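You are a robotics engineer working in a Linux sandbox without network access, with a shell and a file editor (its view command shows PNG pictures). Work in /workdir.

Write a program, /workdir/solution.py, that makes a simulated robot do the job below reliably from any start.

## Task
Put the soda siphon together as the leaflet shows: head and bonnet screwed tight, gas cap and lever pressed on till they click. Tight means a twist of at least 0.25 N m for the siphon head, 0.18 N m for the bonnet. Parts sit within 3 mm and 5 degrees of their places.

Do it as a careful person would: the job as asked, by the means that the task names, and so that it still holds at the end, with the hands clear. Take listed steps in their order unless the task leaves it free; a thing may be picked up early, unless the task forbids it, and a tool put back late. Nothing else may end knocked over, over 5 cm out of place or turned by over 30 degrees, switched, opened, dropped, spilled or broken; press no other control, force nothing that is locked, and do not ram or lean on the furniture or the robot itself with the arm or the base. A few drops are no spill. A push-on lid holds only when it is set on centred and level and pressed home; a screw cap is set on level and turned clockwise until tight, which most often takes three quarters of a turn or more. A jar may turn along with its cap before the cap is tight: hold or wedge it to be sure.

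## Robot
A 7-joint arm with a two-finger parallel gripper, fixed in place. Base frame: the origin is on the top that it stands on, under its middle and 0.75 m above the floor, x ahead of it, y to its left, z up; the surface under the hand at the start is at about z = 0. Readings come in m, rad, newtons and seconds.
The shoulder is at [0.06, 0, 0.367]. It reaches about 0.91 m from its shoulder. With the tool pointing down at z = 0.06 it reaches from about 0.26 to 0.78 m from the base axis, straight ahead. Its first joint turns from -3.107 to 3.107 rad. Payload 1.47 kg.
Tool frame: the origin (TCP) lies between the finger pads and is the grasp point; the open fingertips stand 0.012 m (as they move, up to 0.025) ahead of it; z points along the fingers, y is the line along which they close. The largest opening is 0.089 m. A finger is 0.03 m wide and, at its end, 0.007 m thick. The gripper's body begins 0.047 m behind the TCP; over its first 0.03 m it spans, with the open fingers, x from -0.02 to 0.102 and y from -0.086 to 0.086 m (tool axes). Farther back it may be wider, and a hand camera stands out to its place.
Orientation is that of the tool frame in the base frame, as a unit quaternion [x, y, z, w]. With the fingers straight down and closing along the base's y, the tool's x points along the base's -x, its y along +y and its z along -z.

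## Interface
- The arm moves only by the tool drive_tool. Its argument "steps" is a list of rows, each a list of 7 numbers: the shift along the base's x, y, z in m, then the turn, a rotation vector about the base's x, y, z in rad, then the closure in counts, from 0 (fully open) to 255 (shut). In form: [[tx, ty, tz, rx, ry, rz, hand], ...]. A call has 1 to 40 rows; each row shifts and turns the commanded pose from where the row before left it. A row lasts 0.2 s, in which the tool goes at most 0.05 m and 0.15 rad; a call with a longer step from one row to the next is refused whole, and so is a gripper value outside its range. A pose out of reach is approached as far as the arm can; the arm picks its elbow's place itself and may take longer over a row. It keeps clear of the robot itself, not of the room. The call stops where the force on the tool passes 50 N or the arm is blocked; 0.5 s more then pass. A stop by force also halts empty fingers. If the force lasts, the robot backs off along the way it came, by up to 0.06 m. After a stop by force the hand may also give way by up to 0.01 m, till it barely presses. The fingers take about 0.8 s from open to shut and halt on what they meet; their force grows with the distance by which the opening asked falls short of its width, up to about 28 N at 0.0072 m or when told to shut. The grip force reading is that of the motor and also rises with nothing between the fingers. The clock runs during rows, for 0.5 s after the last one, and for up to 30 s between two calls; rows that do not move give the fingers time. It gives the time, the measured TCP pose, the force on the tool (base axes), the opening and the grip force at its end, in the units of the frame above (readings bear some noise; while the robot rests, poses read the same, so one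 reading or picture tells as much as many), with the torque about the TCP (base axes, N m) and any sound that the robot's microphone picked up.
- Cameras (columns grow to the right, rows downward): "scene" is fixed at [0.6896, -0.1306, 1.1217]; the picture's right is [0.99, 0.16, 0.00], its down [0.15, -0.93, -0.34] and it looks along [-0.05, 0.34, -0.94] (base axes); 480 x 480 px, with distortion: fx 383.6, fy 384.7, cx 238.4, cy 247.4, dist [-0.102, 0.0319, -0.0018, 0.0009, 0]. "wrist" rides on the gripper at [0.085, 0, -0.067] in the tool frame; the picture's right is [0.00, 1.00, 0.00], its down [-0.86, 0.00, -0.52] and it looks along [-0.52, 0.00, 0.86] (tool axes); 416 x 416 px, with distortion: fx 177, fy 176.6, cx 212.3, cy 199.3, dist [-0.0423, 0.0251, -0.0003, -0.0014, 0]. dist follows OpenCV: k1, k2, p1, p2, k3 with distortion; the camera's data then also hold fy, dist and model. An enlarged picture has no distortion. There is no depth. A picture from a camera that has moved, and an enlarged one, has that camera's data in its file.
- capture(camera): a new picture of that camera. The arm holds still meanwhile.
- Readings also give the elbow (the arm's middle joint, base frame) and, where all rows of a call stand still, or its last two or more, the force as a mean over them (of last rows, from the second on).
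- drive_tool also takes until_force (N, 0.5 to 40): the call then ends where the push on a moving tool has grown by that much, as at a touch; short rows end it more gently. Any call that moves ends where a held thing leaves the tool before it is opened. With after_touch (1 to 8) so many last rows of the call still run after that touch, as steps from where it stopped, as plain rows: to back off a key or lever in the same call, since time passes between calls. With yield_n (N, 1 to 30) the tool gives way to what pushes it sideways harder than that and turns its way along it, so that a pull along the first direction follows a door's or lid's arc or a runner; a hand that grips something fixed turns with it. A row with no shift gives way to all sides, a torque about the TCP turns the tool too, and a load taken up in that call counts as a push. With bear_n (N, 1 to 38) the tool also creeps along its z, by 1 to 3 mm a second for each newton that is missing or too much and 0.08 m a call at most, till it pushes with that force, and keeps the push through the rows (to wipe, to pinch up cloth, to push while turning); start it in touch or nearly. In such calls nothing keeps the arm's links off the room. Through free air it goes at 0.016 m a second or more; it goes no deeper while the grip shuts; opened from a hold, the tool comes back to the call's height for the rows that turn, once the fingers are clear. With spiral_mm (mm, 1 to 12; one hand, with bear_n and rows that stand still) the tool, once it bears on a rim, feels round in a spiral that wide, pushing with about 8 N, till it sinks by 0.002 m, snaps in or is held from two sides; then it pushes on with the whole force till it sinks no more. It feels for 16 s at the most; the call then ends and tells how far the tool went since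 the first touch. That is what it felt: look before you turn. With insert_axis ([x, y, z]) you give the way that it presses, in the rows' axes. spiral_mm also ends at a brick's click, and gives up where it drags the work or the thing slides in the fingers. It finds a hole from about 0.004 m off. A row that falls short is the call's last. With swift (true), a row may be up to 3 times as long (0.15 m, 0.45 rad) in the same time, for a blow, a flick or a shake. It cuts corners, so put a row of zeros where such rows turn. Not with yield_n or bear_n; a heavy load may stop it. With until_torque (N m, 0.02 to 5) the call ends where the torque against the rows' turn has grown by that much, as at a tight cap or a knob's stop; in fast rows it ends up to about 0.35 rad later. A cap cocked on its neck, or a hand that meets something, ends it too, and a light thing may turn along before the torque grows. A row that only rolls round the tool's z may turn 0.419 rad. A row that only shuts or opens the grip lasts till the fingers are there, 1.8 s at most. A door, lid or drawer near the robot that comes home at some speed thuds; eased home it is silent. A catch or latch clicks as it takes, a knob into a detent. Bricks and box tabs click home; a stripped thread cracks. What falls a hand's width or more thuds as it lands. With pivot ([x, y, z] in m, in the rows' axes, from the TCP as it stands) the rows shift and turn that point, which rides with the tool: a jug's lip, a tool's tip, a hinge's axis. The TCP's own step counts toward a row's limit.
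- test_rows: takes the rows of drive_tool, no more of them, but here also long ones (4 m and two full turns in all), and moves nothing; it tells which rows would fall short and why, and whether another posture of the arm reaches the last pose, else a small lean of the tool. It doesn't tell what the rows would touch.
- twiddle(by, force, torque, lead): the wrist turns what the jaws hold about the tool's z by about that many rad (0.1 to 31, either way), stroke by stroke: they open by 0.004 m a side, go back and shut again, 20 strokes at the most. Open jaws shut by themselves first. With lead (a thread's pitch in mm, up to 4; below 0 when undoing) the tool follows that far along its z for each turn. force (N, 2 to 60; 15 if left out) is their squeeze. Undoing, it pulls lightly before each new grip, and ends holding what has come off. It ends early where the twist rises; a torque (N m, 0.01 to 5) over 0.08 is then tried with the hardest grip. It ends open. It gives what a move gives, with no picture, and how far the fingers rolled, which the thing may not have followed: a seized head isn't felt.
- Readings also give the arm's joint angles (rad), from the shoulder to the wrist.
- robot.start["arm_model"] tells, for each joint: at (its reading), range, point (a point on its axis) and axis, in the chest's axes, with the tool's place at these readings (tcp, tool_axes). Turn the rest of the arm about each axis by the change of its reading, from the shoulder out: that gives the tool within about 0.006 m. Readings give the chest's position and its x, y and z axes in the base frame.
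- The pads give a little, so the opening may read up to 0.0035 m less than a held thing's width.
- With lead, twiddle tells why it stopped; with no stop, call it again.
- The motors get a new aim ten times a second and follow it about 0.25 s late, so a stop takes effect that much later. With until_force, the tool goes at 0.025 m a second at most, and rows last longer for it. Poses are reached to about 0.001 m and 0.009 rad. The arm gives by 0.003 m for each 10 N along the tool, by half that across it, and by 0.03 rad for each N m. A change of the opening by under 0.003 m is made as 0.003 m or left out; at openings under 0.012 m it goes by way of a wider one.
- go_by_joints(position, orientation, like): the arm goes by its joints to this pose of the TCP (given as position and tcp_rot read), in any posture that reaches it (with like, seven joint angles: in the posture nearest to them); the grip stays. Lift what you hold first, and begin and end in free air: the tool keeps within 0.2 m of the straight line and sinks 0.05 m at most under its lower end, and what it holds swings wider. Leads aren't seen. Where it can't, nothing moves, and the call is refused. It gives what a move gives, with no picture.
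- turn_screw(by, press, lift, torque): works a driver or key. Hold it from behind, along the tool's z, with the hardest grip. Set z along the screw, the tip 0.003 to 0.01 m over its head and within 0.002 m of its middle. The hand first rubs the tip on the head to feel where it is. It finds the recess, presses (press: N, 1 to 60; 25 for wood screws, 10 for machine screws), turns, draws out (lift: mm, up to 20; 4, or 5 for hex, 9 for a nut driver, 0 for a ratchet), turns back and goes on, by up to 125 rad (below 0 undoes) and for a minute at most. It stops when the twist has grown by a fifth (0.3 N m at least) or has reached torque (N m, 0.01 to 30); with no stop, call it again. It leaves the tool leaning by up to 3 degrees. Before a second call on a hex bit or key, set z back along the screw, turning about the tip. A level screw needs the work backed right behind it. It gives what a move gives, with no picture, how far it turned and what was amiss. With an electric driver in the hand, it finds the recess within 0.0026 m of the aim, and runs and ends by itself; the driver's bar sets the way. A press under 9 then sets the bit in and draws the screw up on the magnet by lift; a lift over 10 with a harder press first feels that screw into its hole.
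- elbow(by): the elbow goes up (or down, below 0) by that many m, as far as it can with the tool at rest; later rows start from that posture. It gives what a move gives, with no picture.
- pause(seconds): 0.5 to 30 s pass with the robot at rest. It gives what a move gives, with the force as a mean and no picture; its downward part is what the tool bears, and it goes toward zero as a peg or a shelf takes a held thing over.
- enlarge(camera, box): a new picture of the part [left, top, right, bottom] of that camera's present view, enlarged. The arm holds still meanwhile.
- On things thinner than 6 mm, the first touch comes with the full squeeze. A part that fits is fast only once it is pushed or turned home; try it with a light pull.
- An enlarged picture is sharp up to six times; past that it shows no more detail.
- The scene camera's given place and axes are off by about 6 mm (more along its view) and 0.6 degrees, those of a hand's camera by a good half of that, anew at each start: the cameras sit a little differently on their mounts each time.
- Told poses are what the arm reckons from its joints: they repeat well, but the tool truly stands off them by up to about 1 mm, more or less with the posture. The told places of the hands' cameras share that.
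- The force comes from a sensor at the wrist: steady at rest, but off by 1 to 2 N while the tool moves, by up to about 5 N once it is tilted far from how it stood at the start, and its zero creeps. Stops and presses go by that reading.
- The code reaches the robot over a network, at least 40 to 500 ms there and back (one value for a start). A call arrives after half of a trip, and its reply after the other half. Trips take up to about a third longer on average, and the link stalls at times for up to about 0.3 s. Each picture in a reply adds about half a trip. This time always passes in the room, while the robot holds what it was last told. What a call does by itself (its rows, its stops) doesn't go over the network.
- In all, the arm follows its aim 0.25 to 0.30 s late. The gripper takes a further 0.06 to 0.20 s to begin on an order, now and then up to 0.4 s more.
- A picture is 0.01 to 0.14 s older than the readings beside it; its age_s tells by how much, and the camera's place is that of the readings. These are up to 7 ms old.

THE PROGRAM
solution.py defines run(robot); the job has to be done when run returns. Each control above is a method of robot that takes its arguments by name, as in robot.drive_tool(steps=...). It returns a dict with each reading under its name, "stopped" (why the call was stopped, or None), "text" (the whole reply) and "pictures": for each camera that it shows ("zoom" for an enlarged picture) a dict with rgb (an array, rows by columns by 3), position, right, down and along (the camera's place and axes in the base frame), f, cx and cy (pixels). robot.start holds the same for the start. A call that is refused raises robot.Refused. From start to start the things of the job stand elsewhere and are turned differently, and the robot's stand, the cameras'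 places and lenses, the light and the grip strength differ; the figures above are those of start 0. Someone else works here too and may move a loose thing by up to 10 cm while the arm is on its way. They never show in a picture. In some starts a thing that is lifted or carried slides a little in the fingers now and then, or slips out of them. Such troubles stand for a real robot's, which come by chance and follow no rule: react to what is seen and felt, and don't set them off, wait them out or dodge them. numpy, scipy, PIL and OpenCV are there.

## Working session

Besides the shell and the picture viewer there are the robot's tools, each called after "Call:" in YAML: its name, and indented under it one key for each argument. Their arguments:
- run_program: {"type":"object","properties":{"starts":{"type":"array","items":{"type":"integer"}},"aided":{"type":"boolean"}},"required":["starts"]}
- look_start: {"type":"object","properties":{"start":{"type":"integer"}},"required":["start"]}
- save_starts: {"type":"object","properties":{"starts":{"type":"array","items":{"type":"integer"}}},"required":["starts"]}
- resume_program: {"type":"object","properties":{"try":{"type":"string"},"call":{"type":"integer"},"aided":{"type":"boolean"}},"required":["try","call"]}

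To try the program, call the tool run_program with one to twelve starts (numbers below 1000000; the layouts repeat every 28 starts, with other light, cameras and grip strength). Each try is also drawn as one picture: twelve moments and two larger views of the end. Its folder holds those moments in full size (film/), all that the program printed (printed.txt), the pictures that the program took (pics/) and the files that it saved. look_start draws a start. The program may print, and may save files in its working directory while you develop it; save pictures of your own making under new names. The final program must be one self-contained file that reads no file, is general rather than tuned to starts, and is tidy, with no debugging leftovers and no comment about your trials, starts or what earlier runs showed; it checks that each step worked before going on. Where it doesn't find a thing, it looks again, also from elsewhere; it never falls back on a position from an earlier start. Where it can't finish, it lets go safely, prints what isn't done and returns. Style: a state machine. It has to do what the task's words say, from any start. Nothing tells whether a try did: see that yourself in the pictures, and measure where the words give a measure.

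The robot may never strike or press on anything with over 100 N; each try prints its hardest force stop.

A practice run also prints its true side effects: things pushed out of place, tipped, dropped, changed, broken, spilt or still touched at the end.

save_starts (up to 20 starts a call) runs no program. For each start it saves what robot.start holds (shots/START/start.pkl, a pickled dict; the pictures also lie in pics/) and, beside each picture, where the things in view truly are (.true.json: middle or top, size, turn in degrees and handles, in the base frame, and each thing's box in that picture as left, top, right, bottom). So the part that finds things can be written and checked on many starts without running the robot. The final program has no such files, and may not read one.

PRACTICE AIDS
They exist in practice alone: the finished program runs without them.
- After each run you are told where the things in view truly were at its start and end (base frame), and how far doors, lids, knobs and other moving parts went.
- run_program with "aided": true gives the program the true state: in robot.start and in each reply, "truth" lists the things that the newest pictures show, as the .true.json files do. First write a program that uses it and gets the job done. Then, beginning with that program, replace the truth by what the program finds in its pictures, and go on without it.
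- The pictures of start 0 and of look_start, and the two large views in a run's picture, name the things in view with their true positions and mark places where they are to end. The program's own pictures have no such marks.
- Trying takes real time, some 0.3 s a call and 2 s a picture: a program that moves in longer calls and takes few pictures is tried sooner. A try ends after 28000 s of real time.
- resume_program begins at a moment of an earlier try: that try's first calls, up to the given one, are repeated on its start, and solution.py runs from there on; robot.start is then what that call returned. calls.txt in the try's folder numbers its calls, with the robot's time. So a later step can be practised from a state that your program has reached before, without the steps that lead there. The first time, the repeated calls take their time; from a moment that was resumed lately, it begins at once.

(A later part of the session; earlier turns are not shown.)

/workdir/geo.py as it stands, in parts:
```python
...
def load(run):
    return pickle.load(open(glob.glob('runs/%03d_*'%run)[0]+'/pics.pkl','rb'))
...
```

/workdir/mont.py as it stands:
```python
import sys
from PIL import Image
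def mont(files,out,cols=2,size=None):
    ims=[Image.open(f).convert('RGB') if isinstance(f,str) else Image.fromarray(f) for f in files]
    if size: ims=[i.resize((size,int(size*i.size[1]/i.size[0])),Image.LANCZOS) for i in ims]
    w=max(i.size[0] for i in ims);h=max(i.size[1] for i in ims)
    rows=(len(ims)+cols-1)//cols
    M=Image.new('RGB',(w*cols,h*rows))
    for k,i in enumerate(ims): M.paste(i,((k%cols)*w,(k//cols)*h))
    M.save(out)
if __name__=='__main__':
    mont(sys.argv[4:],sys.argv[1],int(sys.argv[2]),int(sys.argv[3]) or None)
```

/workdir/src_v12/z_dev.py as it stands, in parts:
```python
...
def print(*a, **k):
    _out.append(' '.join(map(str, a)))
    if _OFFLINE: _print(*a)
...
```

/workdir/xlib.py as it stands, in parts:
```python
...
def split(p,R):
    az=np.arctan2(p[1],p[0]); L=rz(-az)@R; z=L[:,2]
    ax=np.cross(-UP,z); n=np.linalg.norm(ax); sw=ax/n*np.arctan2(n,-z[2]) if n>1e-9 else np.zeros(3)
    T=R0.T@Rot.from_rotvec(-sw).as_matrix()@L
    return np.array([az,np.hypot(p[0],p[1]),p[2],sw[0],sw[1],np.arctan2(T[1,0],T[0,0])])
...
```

View /workdir/m.png

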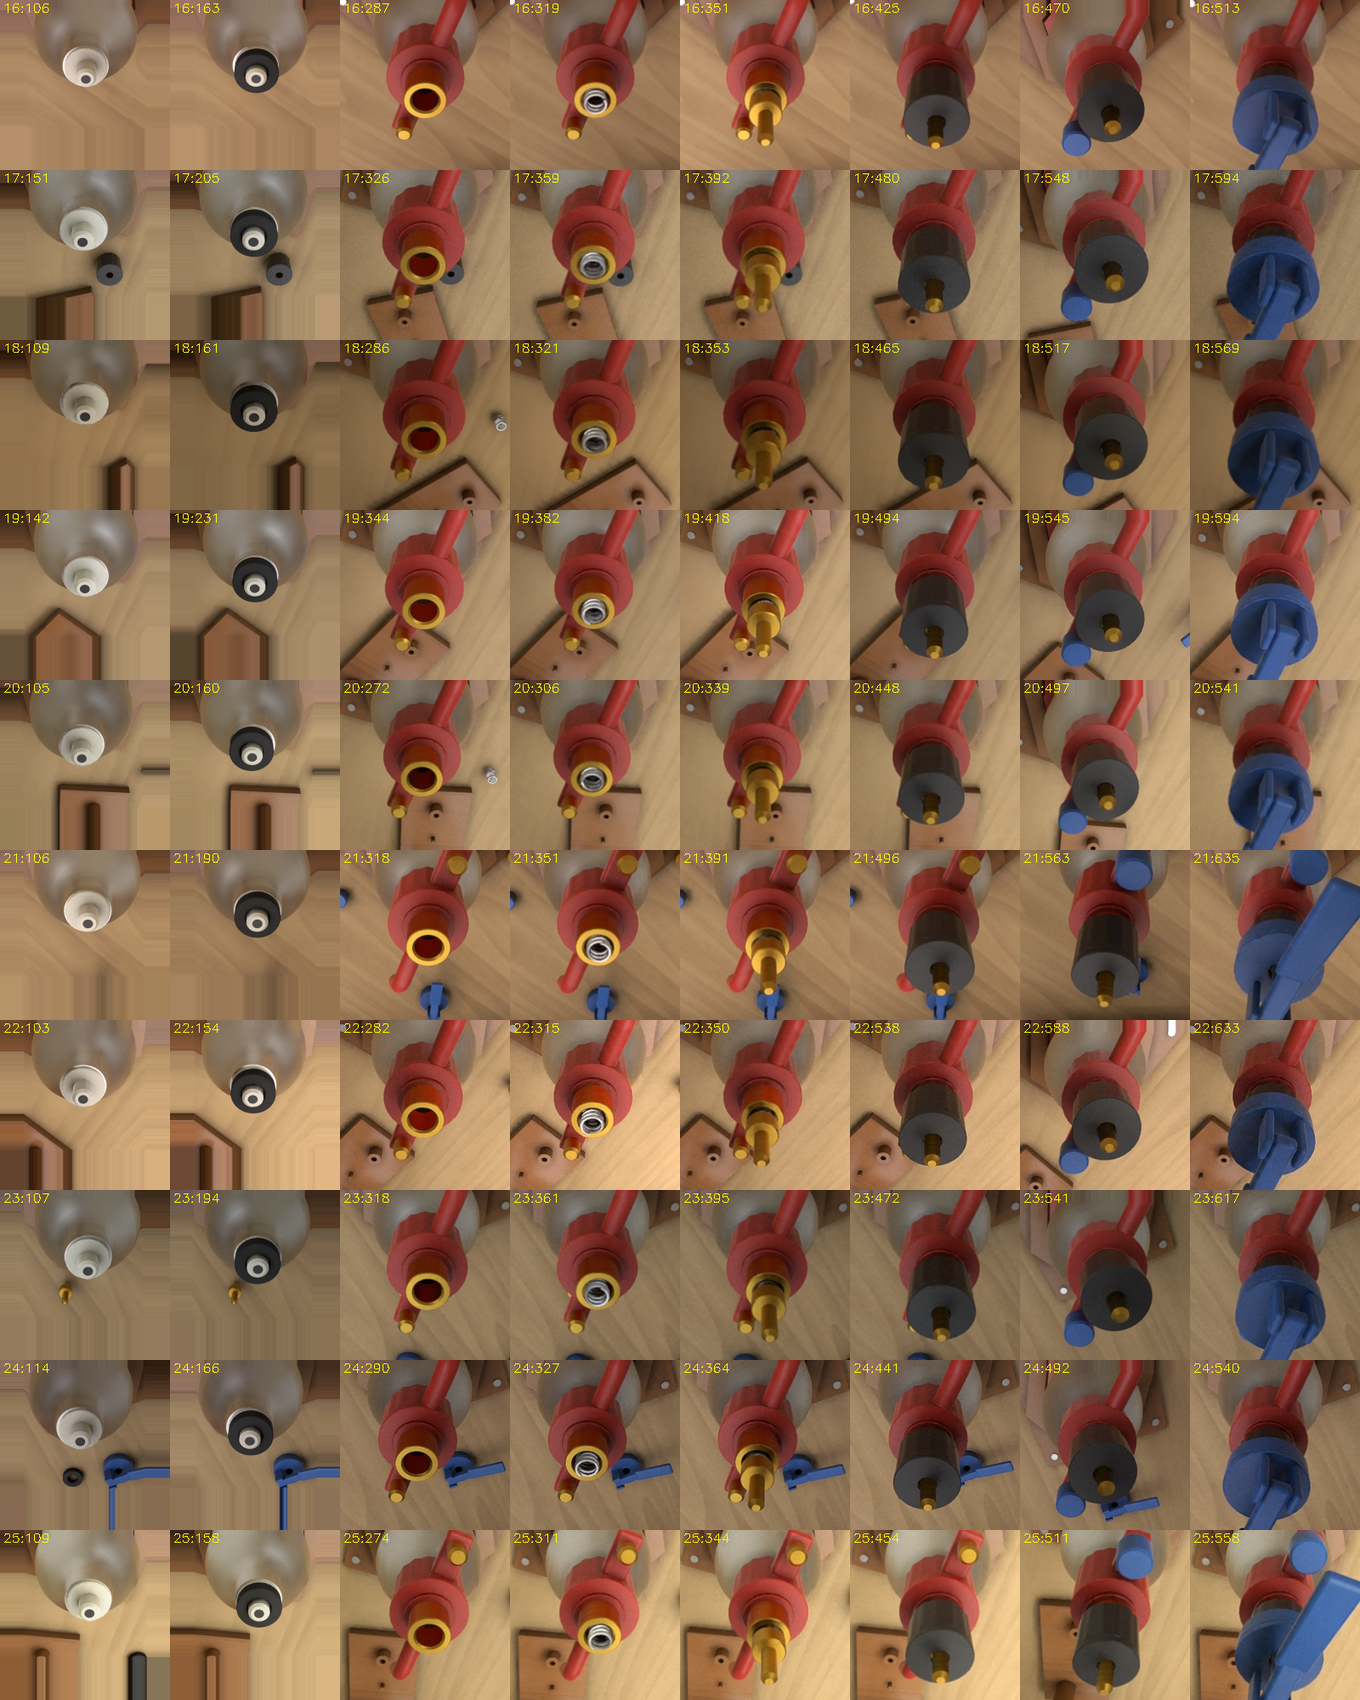

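```bash
cd /workdir && cmp solution.py final_v12.py; cat runs/058_start122/printed.txt
```

```text
bonnet, SET_DOWN: a move was cut short (the held thing left the tool; the commanded pose is now the measured one)
bonnet, PICK: it has been moved
The siphon is put together.
```

Call:
run_program:
  starts: [126,127,128,129,130,131,132,133,134,135]

```text
start 126: the program ran to its end; ended at 1229 s after 729 calls; force stops 0; side effects: none; picture: runs/059_start126/film.png
truly, at the start (base frame, m): riser tube middle [0.715, -0.374, 0.101], turned -149.0 degrees; neck seal middle [0.405, -0.143, 0.004], turned -102.0 degrees; valve spring middle [0.483, -0.167, 0.011], turned -23.0 degrees; valve pin middle [0.591, -0.317, 0.008], turned -141.0 degrees; siphon head middle [0.312, -0.343, 0.02], turned 92.0 degrees; bonnet middle [0.228, -0.348, 0.014], turned -135.0 degrees; gas cap middle [0.115, -0.396, 0.008], turned -69.0 degrees; soda lever middle [0.253, -0.185, 0.02], turned 141.0 degrees; siphon bottle middle [0.45, -0.295, 0.088], turned 180.0 degrees
truly, at the end (base frame, m): valve pin middle [0.45, -0.295, 0.22], turned 104.0 degrees; siphon head middle [0.454, -0.303, 0.182], turned 26.0 degrees; bonnet middle [0.45, -0.294, 0.212], turned 161.0 degrees; gas cap middle [0.433, -0.26, 0.189], turned 42.0 degrees; soda lever middle [0.442, -0.279, 0.236], turned 27.0 degrees; siphon bottle middle [0.45, -0.294, 0.088], turned 180.0 degrees; peg board middle [0.66, -0.389, 0.084], turned -149.0 degrees; leaflet middle [0.207, -0.601, 0.133], turned 174.0 degrees
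neck seal, PLACE: a move was cut short (stopped in row 2: the held thing left the tool; the commanded pose is now the measured one)
siphon head, PLACE: a move was cut short (the held thing left the tool; the commanded pose is now the measured one)
The siphon is put together.

start 127: the program ran to its end; ended at 1093 s after 516 calls; force stops 0; side effects: none; picture: runs/059_start127/film.png
truly, at the start (base frame, m): riser tube middle [0.329, 0.081, 0.101], turned -59.0 degrees; neck seal middle [0.387, -0.133, 0.004], turned 2.0 degrees; valve spring middle [0.376, 0.043, 0.025], turned -33.0 degrees; valve pin middle [0.513, 0.068, 0.021], turned 11.0 degrees; siphon head middle [0.741, -0.236, 0.02], turned 23.0 degrees; bonnet middle [0.574, -0.455, 0.014], turned -98.0 degrees; gas cap middle [0.694, -0.355, 0.008], turned -56.0 degrees; soda lever middle [0.671, -0.156, 0.02], turned 106.0 degrees; siphon bottle middle [0.527, -0.109, 0.088], turned -45.0 degrees; peg board middle [0.344, 0.026, 0.084], turned -59.0 degrees
truly, at the end (base frame, m): valve pin middle [0.526, -0.109, 0.22], turned -150.0 degrees; siphon head middle [0.519, -0.104, 0.182], turned -127.0 degrees; bonnet middle [0.527, -0.109, 0.212], turned -144.0 degrees; gas cap middle [0.557, -0.132, 0.189], turned -153.0 degrees; soda lever middle [0.541, -0.12, 0.236], turned -126.0 degrees; siphon bottle middle [0.527, -0.109, 0.088], turned -44.0 degrees; peg board middle [0.344, 0.026, 0.084], turned -59.0 degrees; leaflet middle [0.906, -0.056, 0.133], turned -39.0 degrees
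The siphon is put together.

start 128: the program ran to its end; ended at 1016 s after 568 calls; force stops 0; side effects: none; picture: runs/059_start128/film.png
truly, at the start (base frame, m): riser tube middle [0.197, 0.18, 0.101], turned 30.0 degrees; neck seal middle [0.46, 0.377, 0.004], turned -3.0 degrees; valve spring middle [0.316, 0.196, 0.025], turned -65.0 degrees; valve pin middle [0.378, 0.182, 0.021], turned 50.0 degrees; siphon head middle [0.826, 0.14, 0.02], turned -95.0 degrees; bonnet middle [0.501, 0.09, 0.014], turned -49.0 degrees; gas cap middle [0.693, 0.052, 0.008], turned 41.0 degrees; soda lever middle [0.702, 0.255, 0.02], turned -69.0 degrees; siphon bottle middle [0.5, 0.245, 0.088], turned 0.0 degrees; peg board middle [0.252, 0.195, 0.084], turned 30.0 degrees
truly, at the end (base frame, m): valve pin middle [0.499, 0.245, 0.22], turned -66.0 degrees; siphon head middle [0.509, 0.246, 0.182], turned 92.0 degrees; bonnet middle [0.5, 0.245, 0.212], turned -39.0 degrees; gas cap middle [0.462, 0.244, 0.189], turned -137.0 degrees; soda lever middle [0.482, 0.244, 0.236], turned 93.0 degrees; siphon bottle middle [0.5, 0.245, 0.088], turned -1.0 degrees; peg board middle [0.252, 0.195, 0.084], turned 30.0 degrees
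soda lever, PICK: it has been moved
soda lever, LOCATE: it is not where it was seen
The siphon is put together.

start 129: the program ran to its end; ended at 996 s after 551 calls; force stops 0; side effects: none; picture: runs/059_start129/film.png
truly, at the start (base frame, m): riser tube middle [0.498, 0.525, 0.101], turned -111.0 degrees; neck seal middle [0.236, 0.25, 0.004], turned -55.0 degrees; valve spring middle [0.638, 0.393, 0.011], turned -33.0 degrees; valve pin middle [0.34, 0.337, 0.021], turned 136.0 degrees; siphon head middle [0.254, 0.386, 0.02], turned 45.0 degrees; bonnet middle [0.454, 0.161, 0.014], turned -78.0 degrees; gas cap middle [0.501, 0.189, 0.008], turned 179.0 degrees; soda lever middle [0.228, 0.112, 0.02], turned 98.0 degrees; leaflet middle [0.313, -0.153, 0.133], turned -128.0 degrees; siphon bottle middle [0.385, 0.251, 0.088], turned -135.0 degrees
truly, at the end (base frame, m): valve pin middle [0.385, 0.251, 0.22], turned -155.0 degrees; siphon head middle [0.395, 0.253, 0.182], turned 102.0 degrees; bonnet middle [0.386, 0.251, 0.212], turned -77.0 degrees; gas cap middle [0.348, 0.244, 0.189], turned 8.0 degrees; soda lever middle [0.368, 0.247, 0.236], turned 103.0 degrees; siphon bottle middle [0.386, 0.251, 0.088], turned -135.0 degrees; peg board middle [0.464, 0.479, 0.084], turned -111.0 degrees; leaflet middle [0.313, -0.153, 0.133], turned -128.0 degrees
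siphon head, PICK: it has been moved
siphon head, LOCATE: it is not where it was seen
The siphon is put together.

start 130: the program ran to its end; ended at 2565 s after 2107 calls; force stops 0; side effects: none; picture: runs/059_start130/film.png
truly, at the start (base frame, m): riser tube middle [0.322, 0.235, 0.101], turned -20.0 degrees; neck seal middle [0.181, -0.038, 0.004], turned 121.0 degrees; valve spring middle [0.427, 0.031, 0.016], turned 119.0 degrees; valve pin middle [0.262, 0.074, 0.021], turned 51.0 degrees; siphon head middle [0.7, -0.383, 0.02], turned -71.0 degrees; bonnet middle [0.514, -0.195, 0.014], turned 35.0 degrees; gas cap middle [0.396, -0.139, 0.008], turned -87.0 degrees; soda lever middle [0.617, -0.027, 0.02], turned 146.0 degrees; siphon bottle middle [0.456, -0.039, 0.088], turned -45.0 degrees
truly, at the end (base frame, m): 
riser tube, PLACE: a move was cut short (stopped in row 4: the held thing left the tool; the commanded pose is now the measured one)
riser tube, PLACE: a move was cut short (stopped in row 7: the held thing left the tool; the commanded pose is now the measured one)
valve spring, PLACE: a move was cut short (the held thing left the tool; the commanded pose is now the measured one)
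valve spring, LOCATE: it is not where it was seen
valve spring, LOCATE: it is not where it was seen
valve spring, LOCATE: it is not where it was seen
valve spring, LOCATE: it is not where it was seen
valve spring, LOCATE: it is not where it was seen
valve spring, LOCATE: it is not where it was seen
valve spring, LOCATE: it is not where it was seen
valve spring, LOCATE: it is not where it was seen
valve spring, LOCATE: it is not where it was seen
valve spring, LOCATE: it is not where it was seen
valve spring, LOCATE: it is not where it was seen
valve spring, LOCATE: it is not where it was seen
valve spring, SURVEY: it is not to be seen
valve spring, LOCATE: it is not where it was seen
valve spring, LOCATE: it is not where it was seen
valve spring, LOCATE: it is not where it was seen
valve spring, LOCATE: it is not where it was seen
Not done: valve spring, valve pin, bonnet, gas cap, soda lever

start 131: the program ran to its end; ended at 1135 s after 577 calls; force stops 0; side effects: none; picture: runs/059_start131/film.png
truly, at the start (base frame, m): riser tube middle [0.386, 0.365, 0.101], turned 21.0 degrees; neck seal middle [0.547, 0.104, 0.004], turned -55.0 degrees; valve spring middle [0.461, 0.133, 0.011], turned 97.0 degrees; valve pin middle [0.281, 0.285, 0.021], turned -177.0 degrees; siphon head middle [0.75, 0.365, 0.02], turned -122.0 degrees; bonnet middle [0.765, 0.125, 0.014], turned 95.0 degrees; gas cap middle [0.734, 0.256, 0.008], turned -21.0 degrees; soda lever middle [0.595, 0.359, 0.02], turned 157.0 degrees; gas cartridge box middle [0.18, 0.595, 0.036], turned 6.0 degrees; peg board middle [0.442, 0.371, 0.084], turned 21.0 degrees
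truly, at the end (base frame, m): valve pin middle [0.6, 0.245, 0.22], turned -86.0 degrees; siphon head middle [0.591, 0.245, 0.182], turned -91.0 degrees; bonnet middle [0.6, 0.245, 0.212], turned -121.0 degrees; gas cap middle [0.638, 0.244, 0.189], turned -21.0 degrees; soda lever middle [0.618, 0.245, 0.236], turned -89.0 degrees; siphon bottle middle [0.6, 0.245, 0.088], turned 1.0 degrees; peg board middle [0.442, 0.371, 0.084], turned 21.0 degrees
The siphon is put together.

start 132: the program ran to its end; ended at 1025 s after 535 calls; force stops 0; side effects: none; picture: runs/059_start132/film.png
truly, at the start (base frame, m): riser tube middle [0.257, 0.131, 0.101], turned -18.0 degrees; neck seal middle [0.473, 0.091, 0.004], turned -76.0 degrees; valve spring middle [0.319, 0.278, 0.011], turned 177.0 degrees; valve pin middle [0.453, 0.136, 0.021], turned 98.0 degrees; siphon head middle [0.653, 0.316, 0.02], turned -56.0 degrees; bonnet middle [0.529, 0.301, 0.014], turned -34.0 degrees; gas cap middle [0.716, 0.146, 0.008], turned -131.0 degrees; soda lever middle [0.799, 0.119, 0.02], turned -150.0 degrees; peg board middle [0.305, 0.1, 0.084], turned -18.0 degrees; siphon bottle middle [0.55, 0.195, 0.088], turned 0.0 degrees
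truly, at the end (base frame, m): valve pin middle [0.551, 0.195, 0.22], turned -177.0 degrees; siphon head middle [0.56, 0.194, 0.182], turned 86.0 degrees; bonnet middle [0.551, 0.195, 0.212], turned -101.0 degrees; gas cap middle [0.513, 0.198, 0.189], turned 46.0 degrees; soda lever middle [0.533, 0.196, 0.236], turned 86.0 degrees; siphon bottle middle [0.551, 0.195, 0.088], turned 0.0 degrees; peg board middle [0.305, 0.1, 0.084], turned -18.0 degrees
The siphon is put together.

start 133: the program ran to its end; ended at 977 s after 538 calls; force stops 0; side effects: none; picture: runs/059_start133/film.png
truly, at the start (base frame, m): riser tube middle [0.207, 0.378, 0.101], turned 32.0 degrees; neck seal middle [0.318, 0.229, 0.004], turned -100.0 degrees; valve spring middle [0.213, 0.211, 0.011], turned -178.0 degrees; valve pin middle [0.343, 0.121, 0.021], turned 78.0 degrees; siphon head middle [0.646, 0.139, 0.02], turned -66.0 degrees; bonnet middle [0.261, 0.248, 0.014], turned 101.0 degrees; gas cap middle [0.478, 0.181, 0.008], turned -156.0 degrees; soda lever middle [0.667, 0.434, 0.02], turned -20.0 degrees; siphon bottle middle [0.45, 0.295, 0.088], turned 0.0 degrees
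truly, at the end (base frame, m): valve pin middle [0.451, 0.295, 0.22], turned 174.0 degrees; siphon head middle [0.459, 0.297, 0.182], turned 99.0 degrees; bonnet middle [0.45, 0.295, 0.212], turned 102.0 degrees; gas cap middle [0.413, 0.289, 0.189], turned 31.0 degrees; soda lever middle [0.433, 0.292, 0.236], turned 100.0 degrees; siphon bottle middle [0.45, 0.295, 0.088], turned -1.0 degrees; peg board middle [0.262, 0.394, 0.084], turned 32.0 degrees; leaflet middle [0.669, 0.615, 0.133], turned -4.0 degrees
The siphon is put together.

start 134: the program ran to its end; ended at 2720 s after 1443 calls; force stops 0; side effects: none; picture: runs/059_start134/film.png
truly, at the start (base frame, m): riser tube middle [0.647, -0.245, 0.101], turned -143.0 degrees; neck seal middle [0.381, -0.112, 0.004], turned 46.0 degrees; valve spring middle [0.706, -0.375, 0.011], turned -4.0 degrees; valve pin middle [0.256, -0.414, 0.021], turned 105.0 degrees; siphon head middle [0.136, -0.268, 0.02], turned -80.0 degrees; bonnet middle [0.023, -0.275, 0.014], turned 69.0 degrees; gas cap middle [-0.003, -0.325, 0.008], turned 95.0 degrees; soda lever middle [0.238, -0.143, 0.02], turned 131.0 degrees; siphon bottle middle [0.35, -0.295, 0.088], turned 180.0 degrees; leaflet middle [0.146, -0.547, 0.133], turned 178.0 degrees; peg board middle [0.594, -0.266, 0.084], turned -143.0 degrees
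truly, at the end (base frame, m): riser tube middle [0.35, -0.295, 0.104], turned 90.0 degrees; neck seal middle [0.351, -0.296, 0.178], turned 136.0 degrees; valve spring middle [0.706, -0.375, 0.011], turned -4.0 degrees; valve pin middle [0.256, -0.414, 0.021], turned 105.0 degrees; siphon head middle [0.857, -0.331, 0.02], turned -148.0 degrees; bonnet middle [0.023, -0.275, 0.014], turned 69.0 degrees; gas cap middle [-0.003, -0.325, 0.008], turned 95.0 degrees; soda lever middle [0.238, -0.143, 0.02], turned 131.0 degrees; peg board middle [0.594, -0.266, 0.084], turned -143.0 degrees; siphon bottle middle [0.35, -0.295, 0.088], turned 180.0 degrees; gas cartridge box middle [0.77, -0.645, 0.036], turned -174.0 degrees
siphon head, SET_DOWN: a move was cut short (stopped in row 4: the held thing left the tool; the commanded pose is now the measured one)
siphon head, PLAN: there is no way to take it
siphon head, PLAN: there is no way to take it
siphon head, SURVEY: it found no way there; nothing moved
siphon head, PLAN: there is no way to take it
siphon head, PLAN: there is no way to take it
siphon head, SURVEY: it found no way there; nothing moved
siphon head, LOCATE: it is not where it was seen
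siphon head, PLAN: there is no way to take it
siphon head, SURVEY: it found no way there; nothing moved
siphon head, PLAN: there is no way to take it
siphon head, LOCATE: it is not where it was seen
siphon head, LOCATE: it is not where it was seen
siphon head, LOCATE: it is not where it was seen
siphon head, SURVEY: it found no way there; nothing moved
siphon head, LOCATE: it is not where it was seen
siphon head, LOCATE: it is not where it was seen
siphon head, PLAN: there is no way to take it
siphon head, LOCATE: it is not where it was seen
siphon head, LOCATE: it is not where it was seen
Not done: siphon head, valve spring, valve pin, bonnet, gas cap, soda lever

start 135: the program ran to its end; ended at 1161 s after 531 calls; force stops 0; side effects: none; picture: runs/059_start135/film.png
truly, at the start (base frame, m): riser tube middle [0.18, 0.176, 0.101], turned 24.0 degrees; neck seal middle [0.57, 0.25, 0.004], turned -61.0 degrees; valve spring middle [0.199, 0.372, 0.011], turned -90.0 degrees; valve pin middle [0.35, 0.364, 0.021], turned 151.0 degrees; siphon head middle [0.556, 0.355, 0.02], turned -52.0 degrees; bonnet middle [0.443, 0.181, 0.014], turned -132.0 degrees; gas cap middle [0.608, 0.192, 0.008], turned 127.0 degrees; soda lever middle [0.674, 0.207, 0.02], turned -13.0 degrees; gas cartridge box middle [0.03, 0.645, 0.036], turned 6.0 degrees; peg board middle [0.236, 0.185, 0.084], turned 24.0 degrees
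truly, at the end (base frame, m): valve pin middle [0.45, 0.295, 0.22], turned 7.0 degrees; siphon head middle [0.459, 0.297, 0.182], turned 101.0 degrees; bonnet middle [0.45, 0.295, 0.212], turned -176.0 degrees; gas cap middle [0.412, 0.288, 0.189], turned -42.0 degrees; soda lever middle [0.432, 0.292, 0.236], turned 101.0 degrees; siphon bottle middle [0.45, 0.295, 0.088], turned 1.0 degrees; peg board middle [0.236, 0.184, 0.084], turned 25.0 degrees; leaflet middle [0.604, 0.577, 0.133], turned 14.0 degrees
The siphon is put together.
```

```bash
cd /workdir; grep -n "left the tool\|thud" runs/059_start130/calls.txt runs/059_start134/calls.txt | cut -c1-220; sed -n 1,3p runs/059_start130/calls.txt; ls runs/059_start130/pics | wc -l; ls runs/059_start130/film; du -sh runs; df -h /workdir | tail -1
```

```text
1 1.7 s go_by_joints
2 1.8 s enlarge
3 6.0 s go_by_joints
2550
00_0s.png
01_52s.png
02_134s.png
03_228s.png
04_366s.png
05_566s.png
06_929s.png
07_1148s.png
08_1412s.png
09_1741s.png
10_2160s.png
11_2565s.png
11G	runs
/dev/vda        252G   13G   69G  16% /
```

View /workdir/runs/059_start130/film.png

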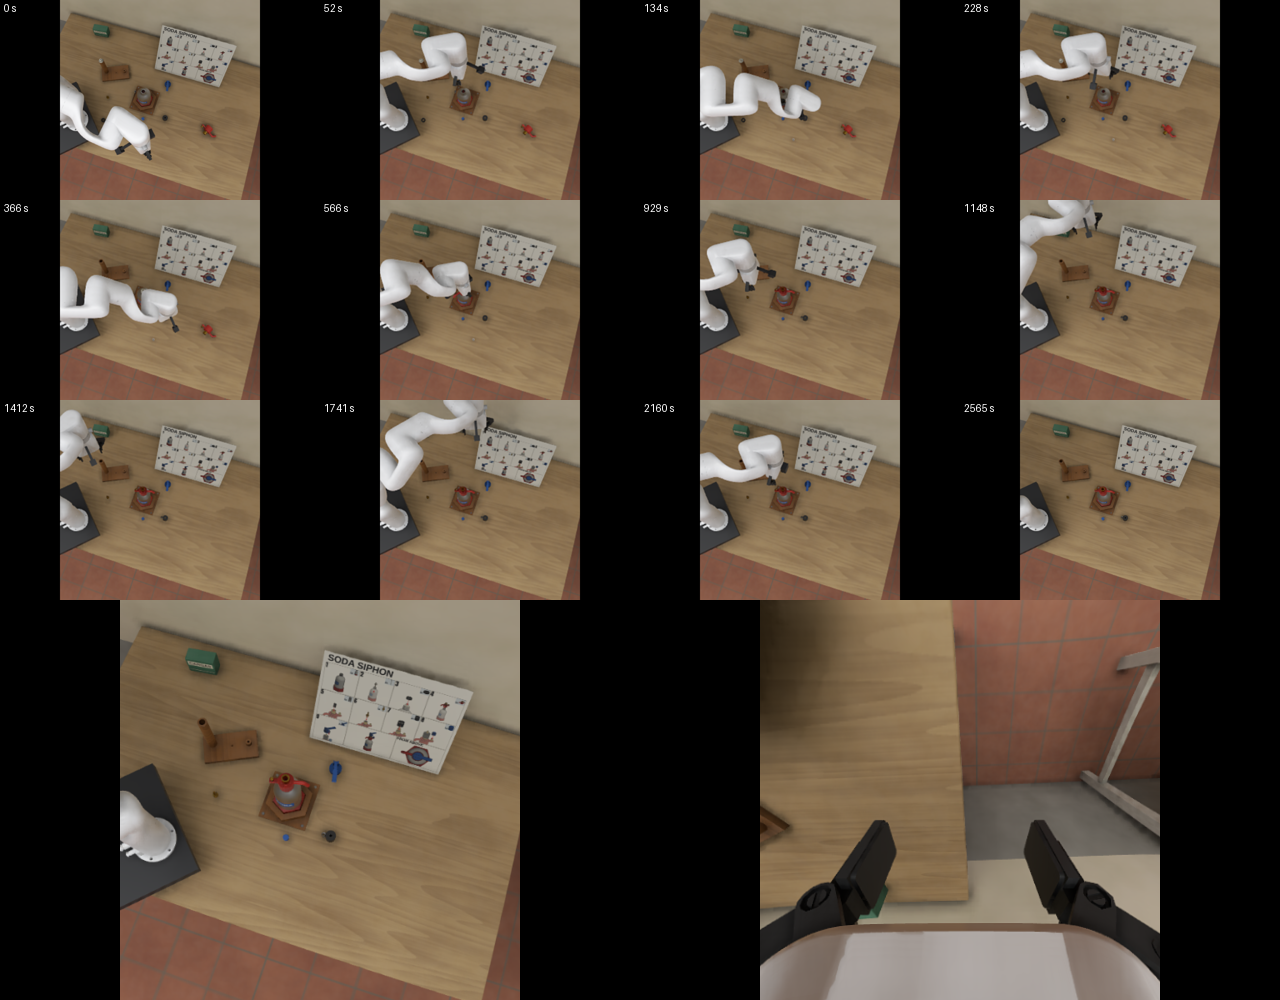

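```bash
cd /workdir && python3 - <<'EOF'
import json,glob,numpy as np
np.set_printoptions(precision=3,suppress=True)
L=open('runs/059_start130/calls.txt').read().split('\n')
print(len(L)); 
P='runs/059_start130/pics'
fs=sorted(glob.glob(P+'/*.json'),key=lambda f:int(f.split('/')[-1].split('_')[0]))
print(len(fs),fs[:5])
for f in fs:
    n=int(f.split('/')[-1].split('_')[0])
    if 300<n<560:
        d=json.load(open(f)); print(f.split('/')[-1][:-5],np.array(d['position']),round(d['f']),end=' | ')
from PIL import Image
print(Image.open('runs/059_start130/film/11_2565s.png').size)
EOF
```

```text
2108
1275 ['runs/059_start130/pics/000_wrist.json', 'runs/059_start130/pics/000_scene.json', 'runs/059_start130/pics/002_zoom.json', 'runs/059_start130/pics/006_zoom.json', 'runs/059_start130/pics/010_zoom.json']
301_zoom [ 0.681 -0.376  0.279] 483 | 303_zoom [ 0.531 -0.365  0.279] 685 | 312_zoom [ 0.643 -0.382  0.202] 488 | 324_zoom [ 0.511 -0.315  0.109] 364 | 333_zoom [ 0.464 -0.326  0.283] 604 | 335_zoom [ 0.486 -0.475  0.283] 604 | 337_zoom [ 0.346 -0.42   0.282] 604 | 339_zoom [ 0.468 -0.476  0.171] 430 | 350_zoom [ 0.376 -0.005  0.319] 293 | 403_zoom [ 0.402 -0.106  0.339] 526 | 405_zoom [ 0.541 -0.053  0.339] 526 | 407_zoom [0.425 0.042 0.338] 526 | 410_zoom [ 0.415 -0.196  0.274] 1070 | 413_zoom [ 0.458 -0.34   0.275] 1070 | 415_zoom [ 0.312 -0.304  0.274] 1070 | 417_zoom [ 0.353 -0.202  0.144] 1075 | 431_zoom [ 0.401 -0.106  0.489] 452 | 432_zoom [ 0.401 -0.106  0.489] 452 | 433_zoom [ 0.401 -0.106  0.489] 451 | 436_zoom [ 0.524 -0.094  0.489] 452 | 437_zoom [ 0.524 -0.094  0.489] 452 | 438_zoom [ 0.524 -0.094  0.489] 451 | 440_zoom [0.511 0.028 0.49 ] 452 | 441_zoom [0.511 0.028 0.49 ] 452 | 442_zoom [0.511 0.028 0.49 ] 451 | 444_zoom [0.389 0.016 0.489] 452 | 445_zoom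 [0.389 0.016 0.489] 452 | 446_zoom [0.389 0.016 0.489] 451 | 449_zoom [0.507 0.195 0.489] 452 | 450_zoom [0.507 0.195 0.489] 452 | 451_zoom [0.507 0.195 0.489] 451 | 453_zoom [0.616 0.255 0.488] 452 | 454_zoom [0.616 0.255 0.489] 452 | 455_zoom [0.616 0.255 0.489] 451 | 457_zoom [0.675 0.147 0.489] 452 | 458_zoom [0.675 0.147 0.489] 452 | 459_zoom [0.675 0.147 0.489] 451 | 461_zoom [0.568 0.088 0.489] 452 | 462_zoom [0.568 0.088 0.489] 452 | 463_zoom [0.568 0.088 0.489] 451 | 467_zoom [0.299 0.042 0.488] 452 | 468_zoom [0.299 0.042 0.488] 452 | 469_zoom [0.299 0.042 0.488] 451 | 471_zoom [0.395 0.119 0.489] 452 | 472_zoom [0.395 0.119 0.489] 452 | 473_zoom [0.395 0.119 0.489] 451 | 475_zoom [0.318 0.215 0.488] 452 | 476_zoom [0.318 0.215 0.488] 452 | 477_zoom [0.318 0.215 0.488] 451 | 479_zoom [0.223 0.138 0.489] 452 | 480_zoom [0.223 0.138 0.489] 452 | 481_zoom [0.222 0.138 0.488] 451 | 485_zoom [ 0.302 -0.165  0.489] 452 | 486_zoom [ 0.302 -0.165  0.489] 452 | 487_zoom [ 0.302 -0.165  0.49 ] 451 | 489_zoom [ 0.406 -0.23   0.489] 452 | 490_zoom [ 0.406 -0.23   0.489] 452 | 491_zoom [ 0.406 -0.23   0.489] 451 | 493_zoom [ 0.34  -0.333  0.489] 452 | 494_zoom [ 0.34  -0.333  0.489] 452 | 495_zoom [ 0.34  -0.333  0.489] 451 | 497_zoom [ 0.237 -0.267  0.489] 452 | 498_zoom [ 0.237 -0.267  0.489] 452 | 499_zoom [ 0.237 -0.267  0.489] 451 | 502_zoom [ 0.551 -0.216  0.488] 452 | 503_zoom [ 0.551 -0.216  0.488] 452 | 504_zoom [ 0.551 -0.216  0.489] 451 | 507_zoom [ 0.674 -0.226  0.489] 452 | 508_zoom [ 0.674 -0.226  0.489] 452 | 509_zoom [ 0.674 -0.226  0.489] 451 | 511_zoom [ 0.684 -0.103  0.49 ] 452 | 512_zoom [ 0.684 -0.103  0.49 ] 452 | 513_zoom [ 0.684 -0.103  0.49 ] 451 | 515_zoom [ 0.561 -0.094  0.489] 452 | 516_zoom [ 0.562 -0.094  0.489] 452 | 517_zoom [ 0.562 -0.094  0.489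] 451 | 521_zoom [0.303 0.455 0.273] 1071 | 523_zoom [0.444 0.504 0.272] 1057 | 525_zoom [0.416 0.357 0.272] 1073 | 528_zoom [ 0.4   -0.106  0.488] 452 | 529_zoom [ 0.4   -0.105  0.488] 452 | 530_zoom [ 0.4   -0.105  0.488] 451 | 532_zoom [ 0.523 -0.094  0.49 ] 452 | 533_zoom [ 0.523 -0.094  0.49 ] 452 | 534_zoom [ 0.523 -0.094  0.49 ] 451 | 536_zoom [0.511 0.028 0.489] 452 | 537_zoom [0.511 0.028 0.489] 452 | 538_zoom [0.511 0.028 0.489] 451 | 540_zoom [0.389 0.016 0.489] 452 | 541_zoom [0.389 0.016 0.489] 452 | 542_zoom [0.389 0.016 0.489] 451 | 546_zoom [0.312 0.401 0.489] 452 | 547_zoom [0.312 0.401 0.489] 452 | 548_zoom [0.312 0.401 0.489] 451 | 550_zoom [0.369 0.511 0.489] 452 | 551_zoom [0.369 0.511 0.489] 452 | 552_zoom [0.369 0.511 0.489] 451 | 554_zoom [0.478 0.456 0.489] 452 | 555_zoom [0.478 0.456 0.489] 452 | 556_zoom [0.478 0.456 0.489] 451 | 558_zoom [0.422 0.346 0.49 ] 452 | 559_zoom [0.422 0.346 0.49 ] 452 | (640, 400)
```

```bash
cd /workdir && sed -n 345,365p runs/059_start130/calls.txt | tr '\n' ';'; python3 - <<'EOF'
from mont import mont
from PIL import Image
import numpy as np, cv2
P='runs/059_start130/pics/'
ims=[]
for n in (417,431,432,433,436,437,438,440,441,442,444,445,446):
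    im=np.array(Image.open(f'{P}{n}_zoom.png').convert('RGB')); cv2.putText(im,str(n),(5,20),0,.7,(255,255,0),2); ims.append(im)
mont(ims,'m.png',4,410)
EOF
grep -n "^41[0-9] \|^42[0-9] \|^43[01] " runs/059_start130/calls.txt | tr '\n' ';'
```

```text
345 577.2 s drive_tool;346 585.8 s drive_tool;347 590.9 s drive_tool;348 592.5 s drive_tool;349 593.5 s drive_tool;350 595.7 s drive_tool;351 596.4 s drive_tool;352 598.9 s drive_tool;353 599.9 s drive_tool;354 601.8 s drive_tool;355 602.8 s drive_tool;356 606.6 s drive_tool;357 607.5 s drive_tool;358 608.5 s drive_tool;359 609.6 s drive_tool;360 610.9 s drive_tool;361 613.7 s go_by_joints;362 613.7 s enlarge;363 616.9 s go_by_joints;364 617.0 s enlarge;365 620.1 s go_by_joints;410:410 691.5 s enlarge;411:411 691.6 s enlarge;412:412 691.7 s enlarge;413:413 694.4 s go_by_joints;414:414 694.4 s enlarge;415:415 694.5 s enlarge;416:416 694.6 s enlarge;417:417 697.2 s go_by_joints;418:418 697.3 s enlarge;419:419 697.4 s enlarge;420:420 697.4 s enlarge;421:421 704.1 s go_by_joints;422:422 705.6 s go_by_joints;423:423 705.6 s enlarge;424:424 705.7 s enlarge;425:425 705.8 s enlarge;426:426 708.5 s go_by_joints;427:427 708.5 s enlarge;428:428 708.6 s enlarge;429:429 708.7 s enlarge;430:430 711.3 s go_by_joints;431:431 711.3 s enlarge;
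```

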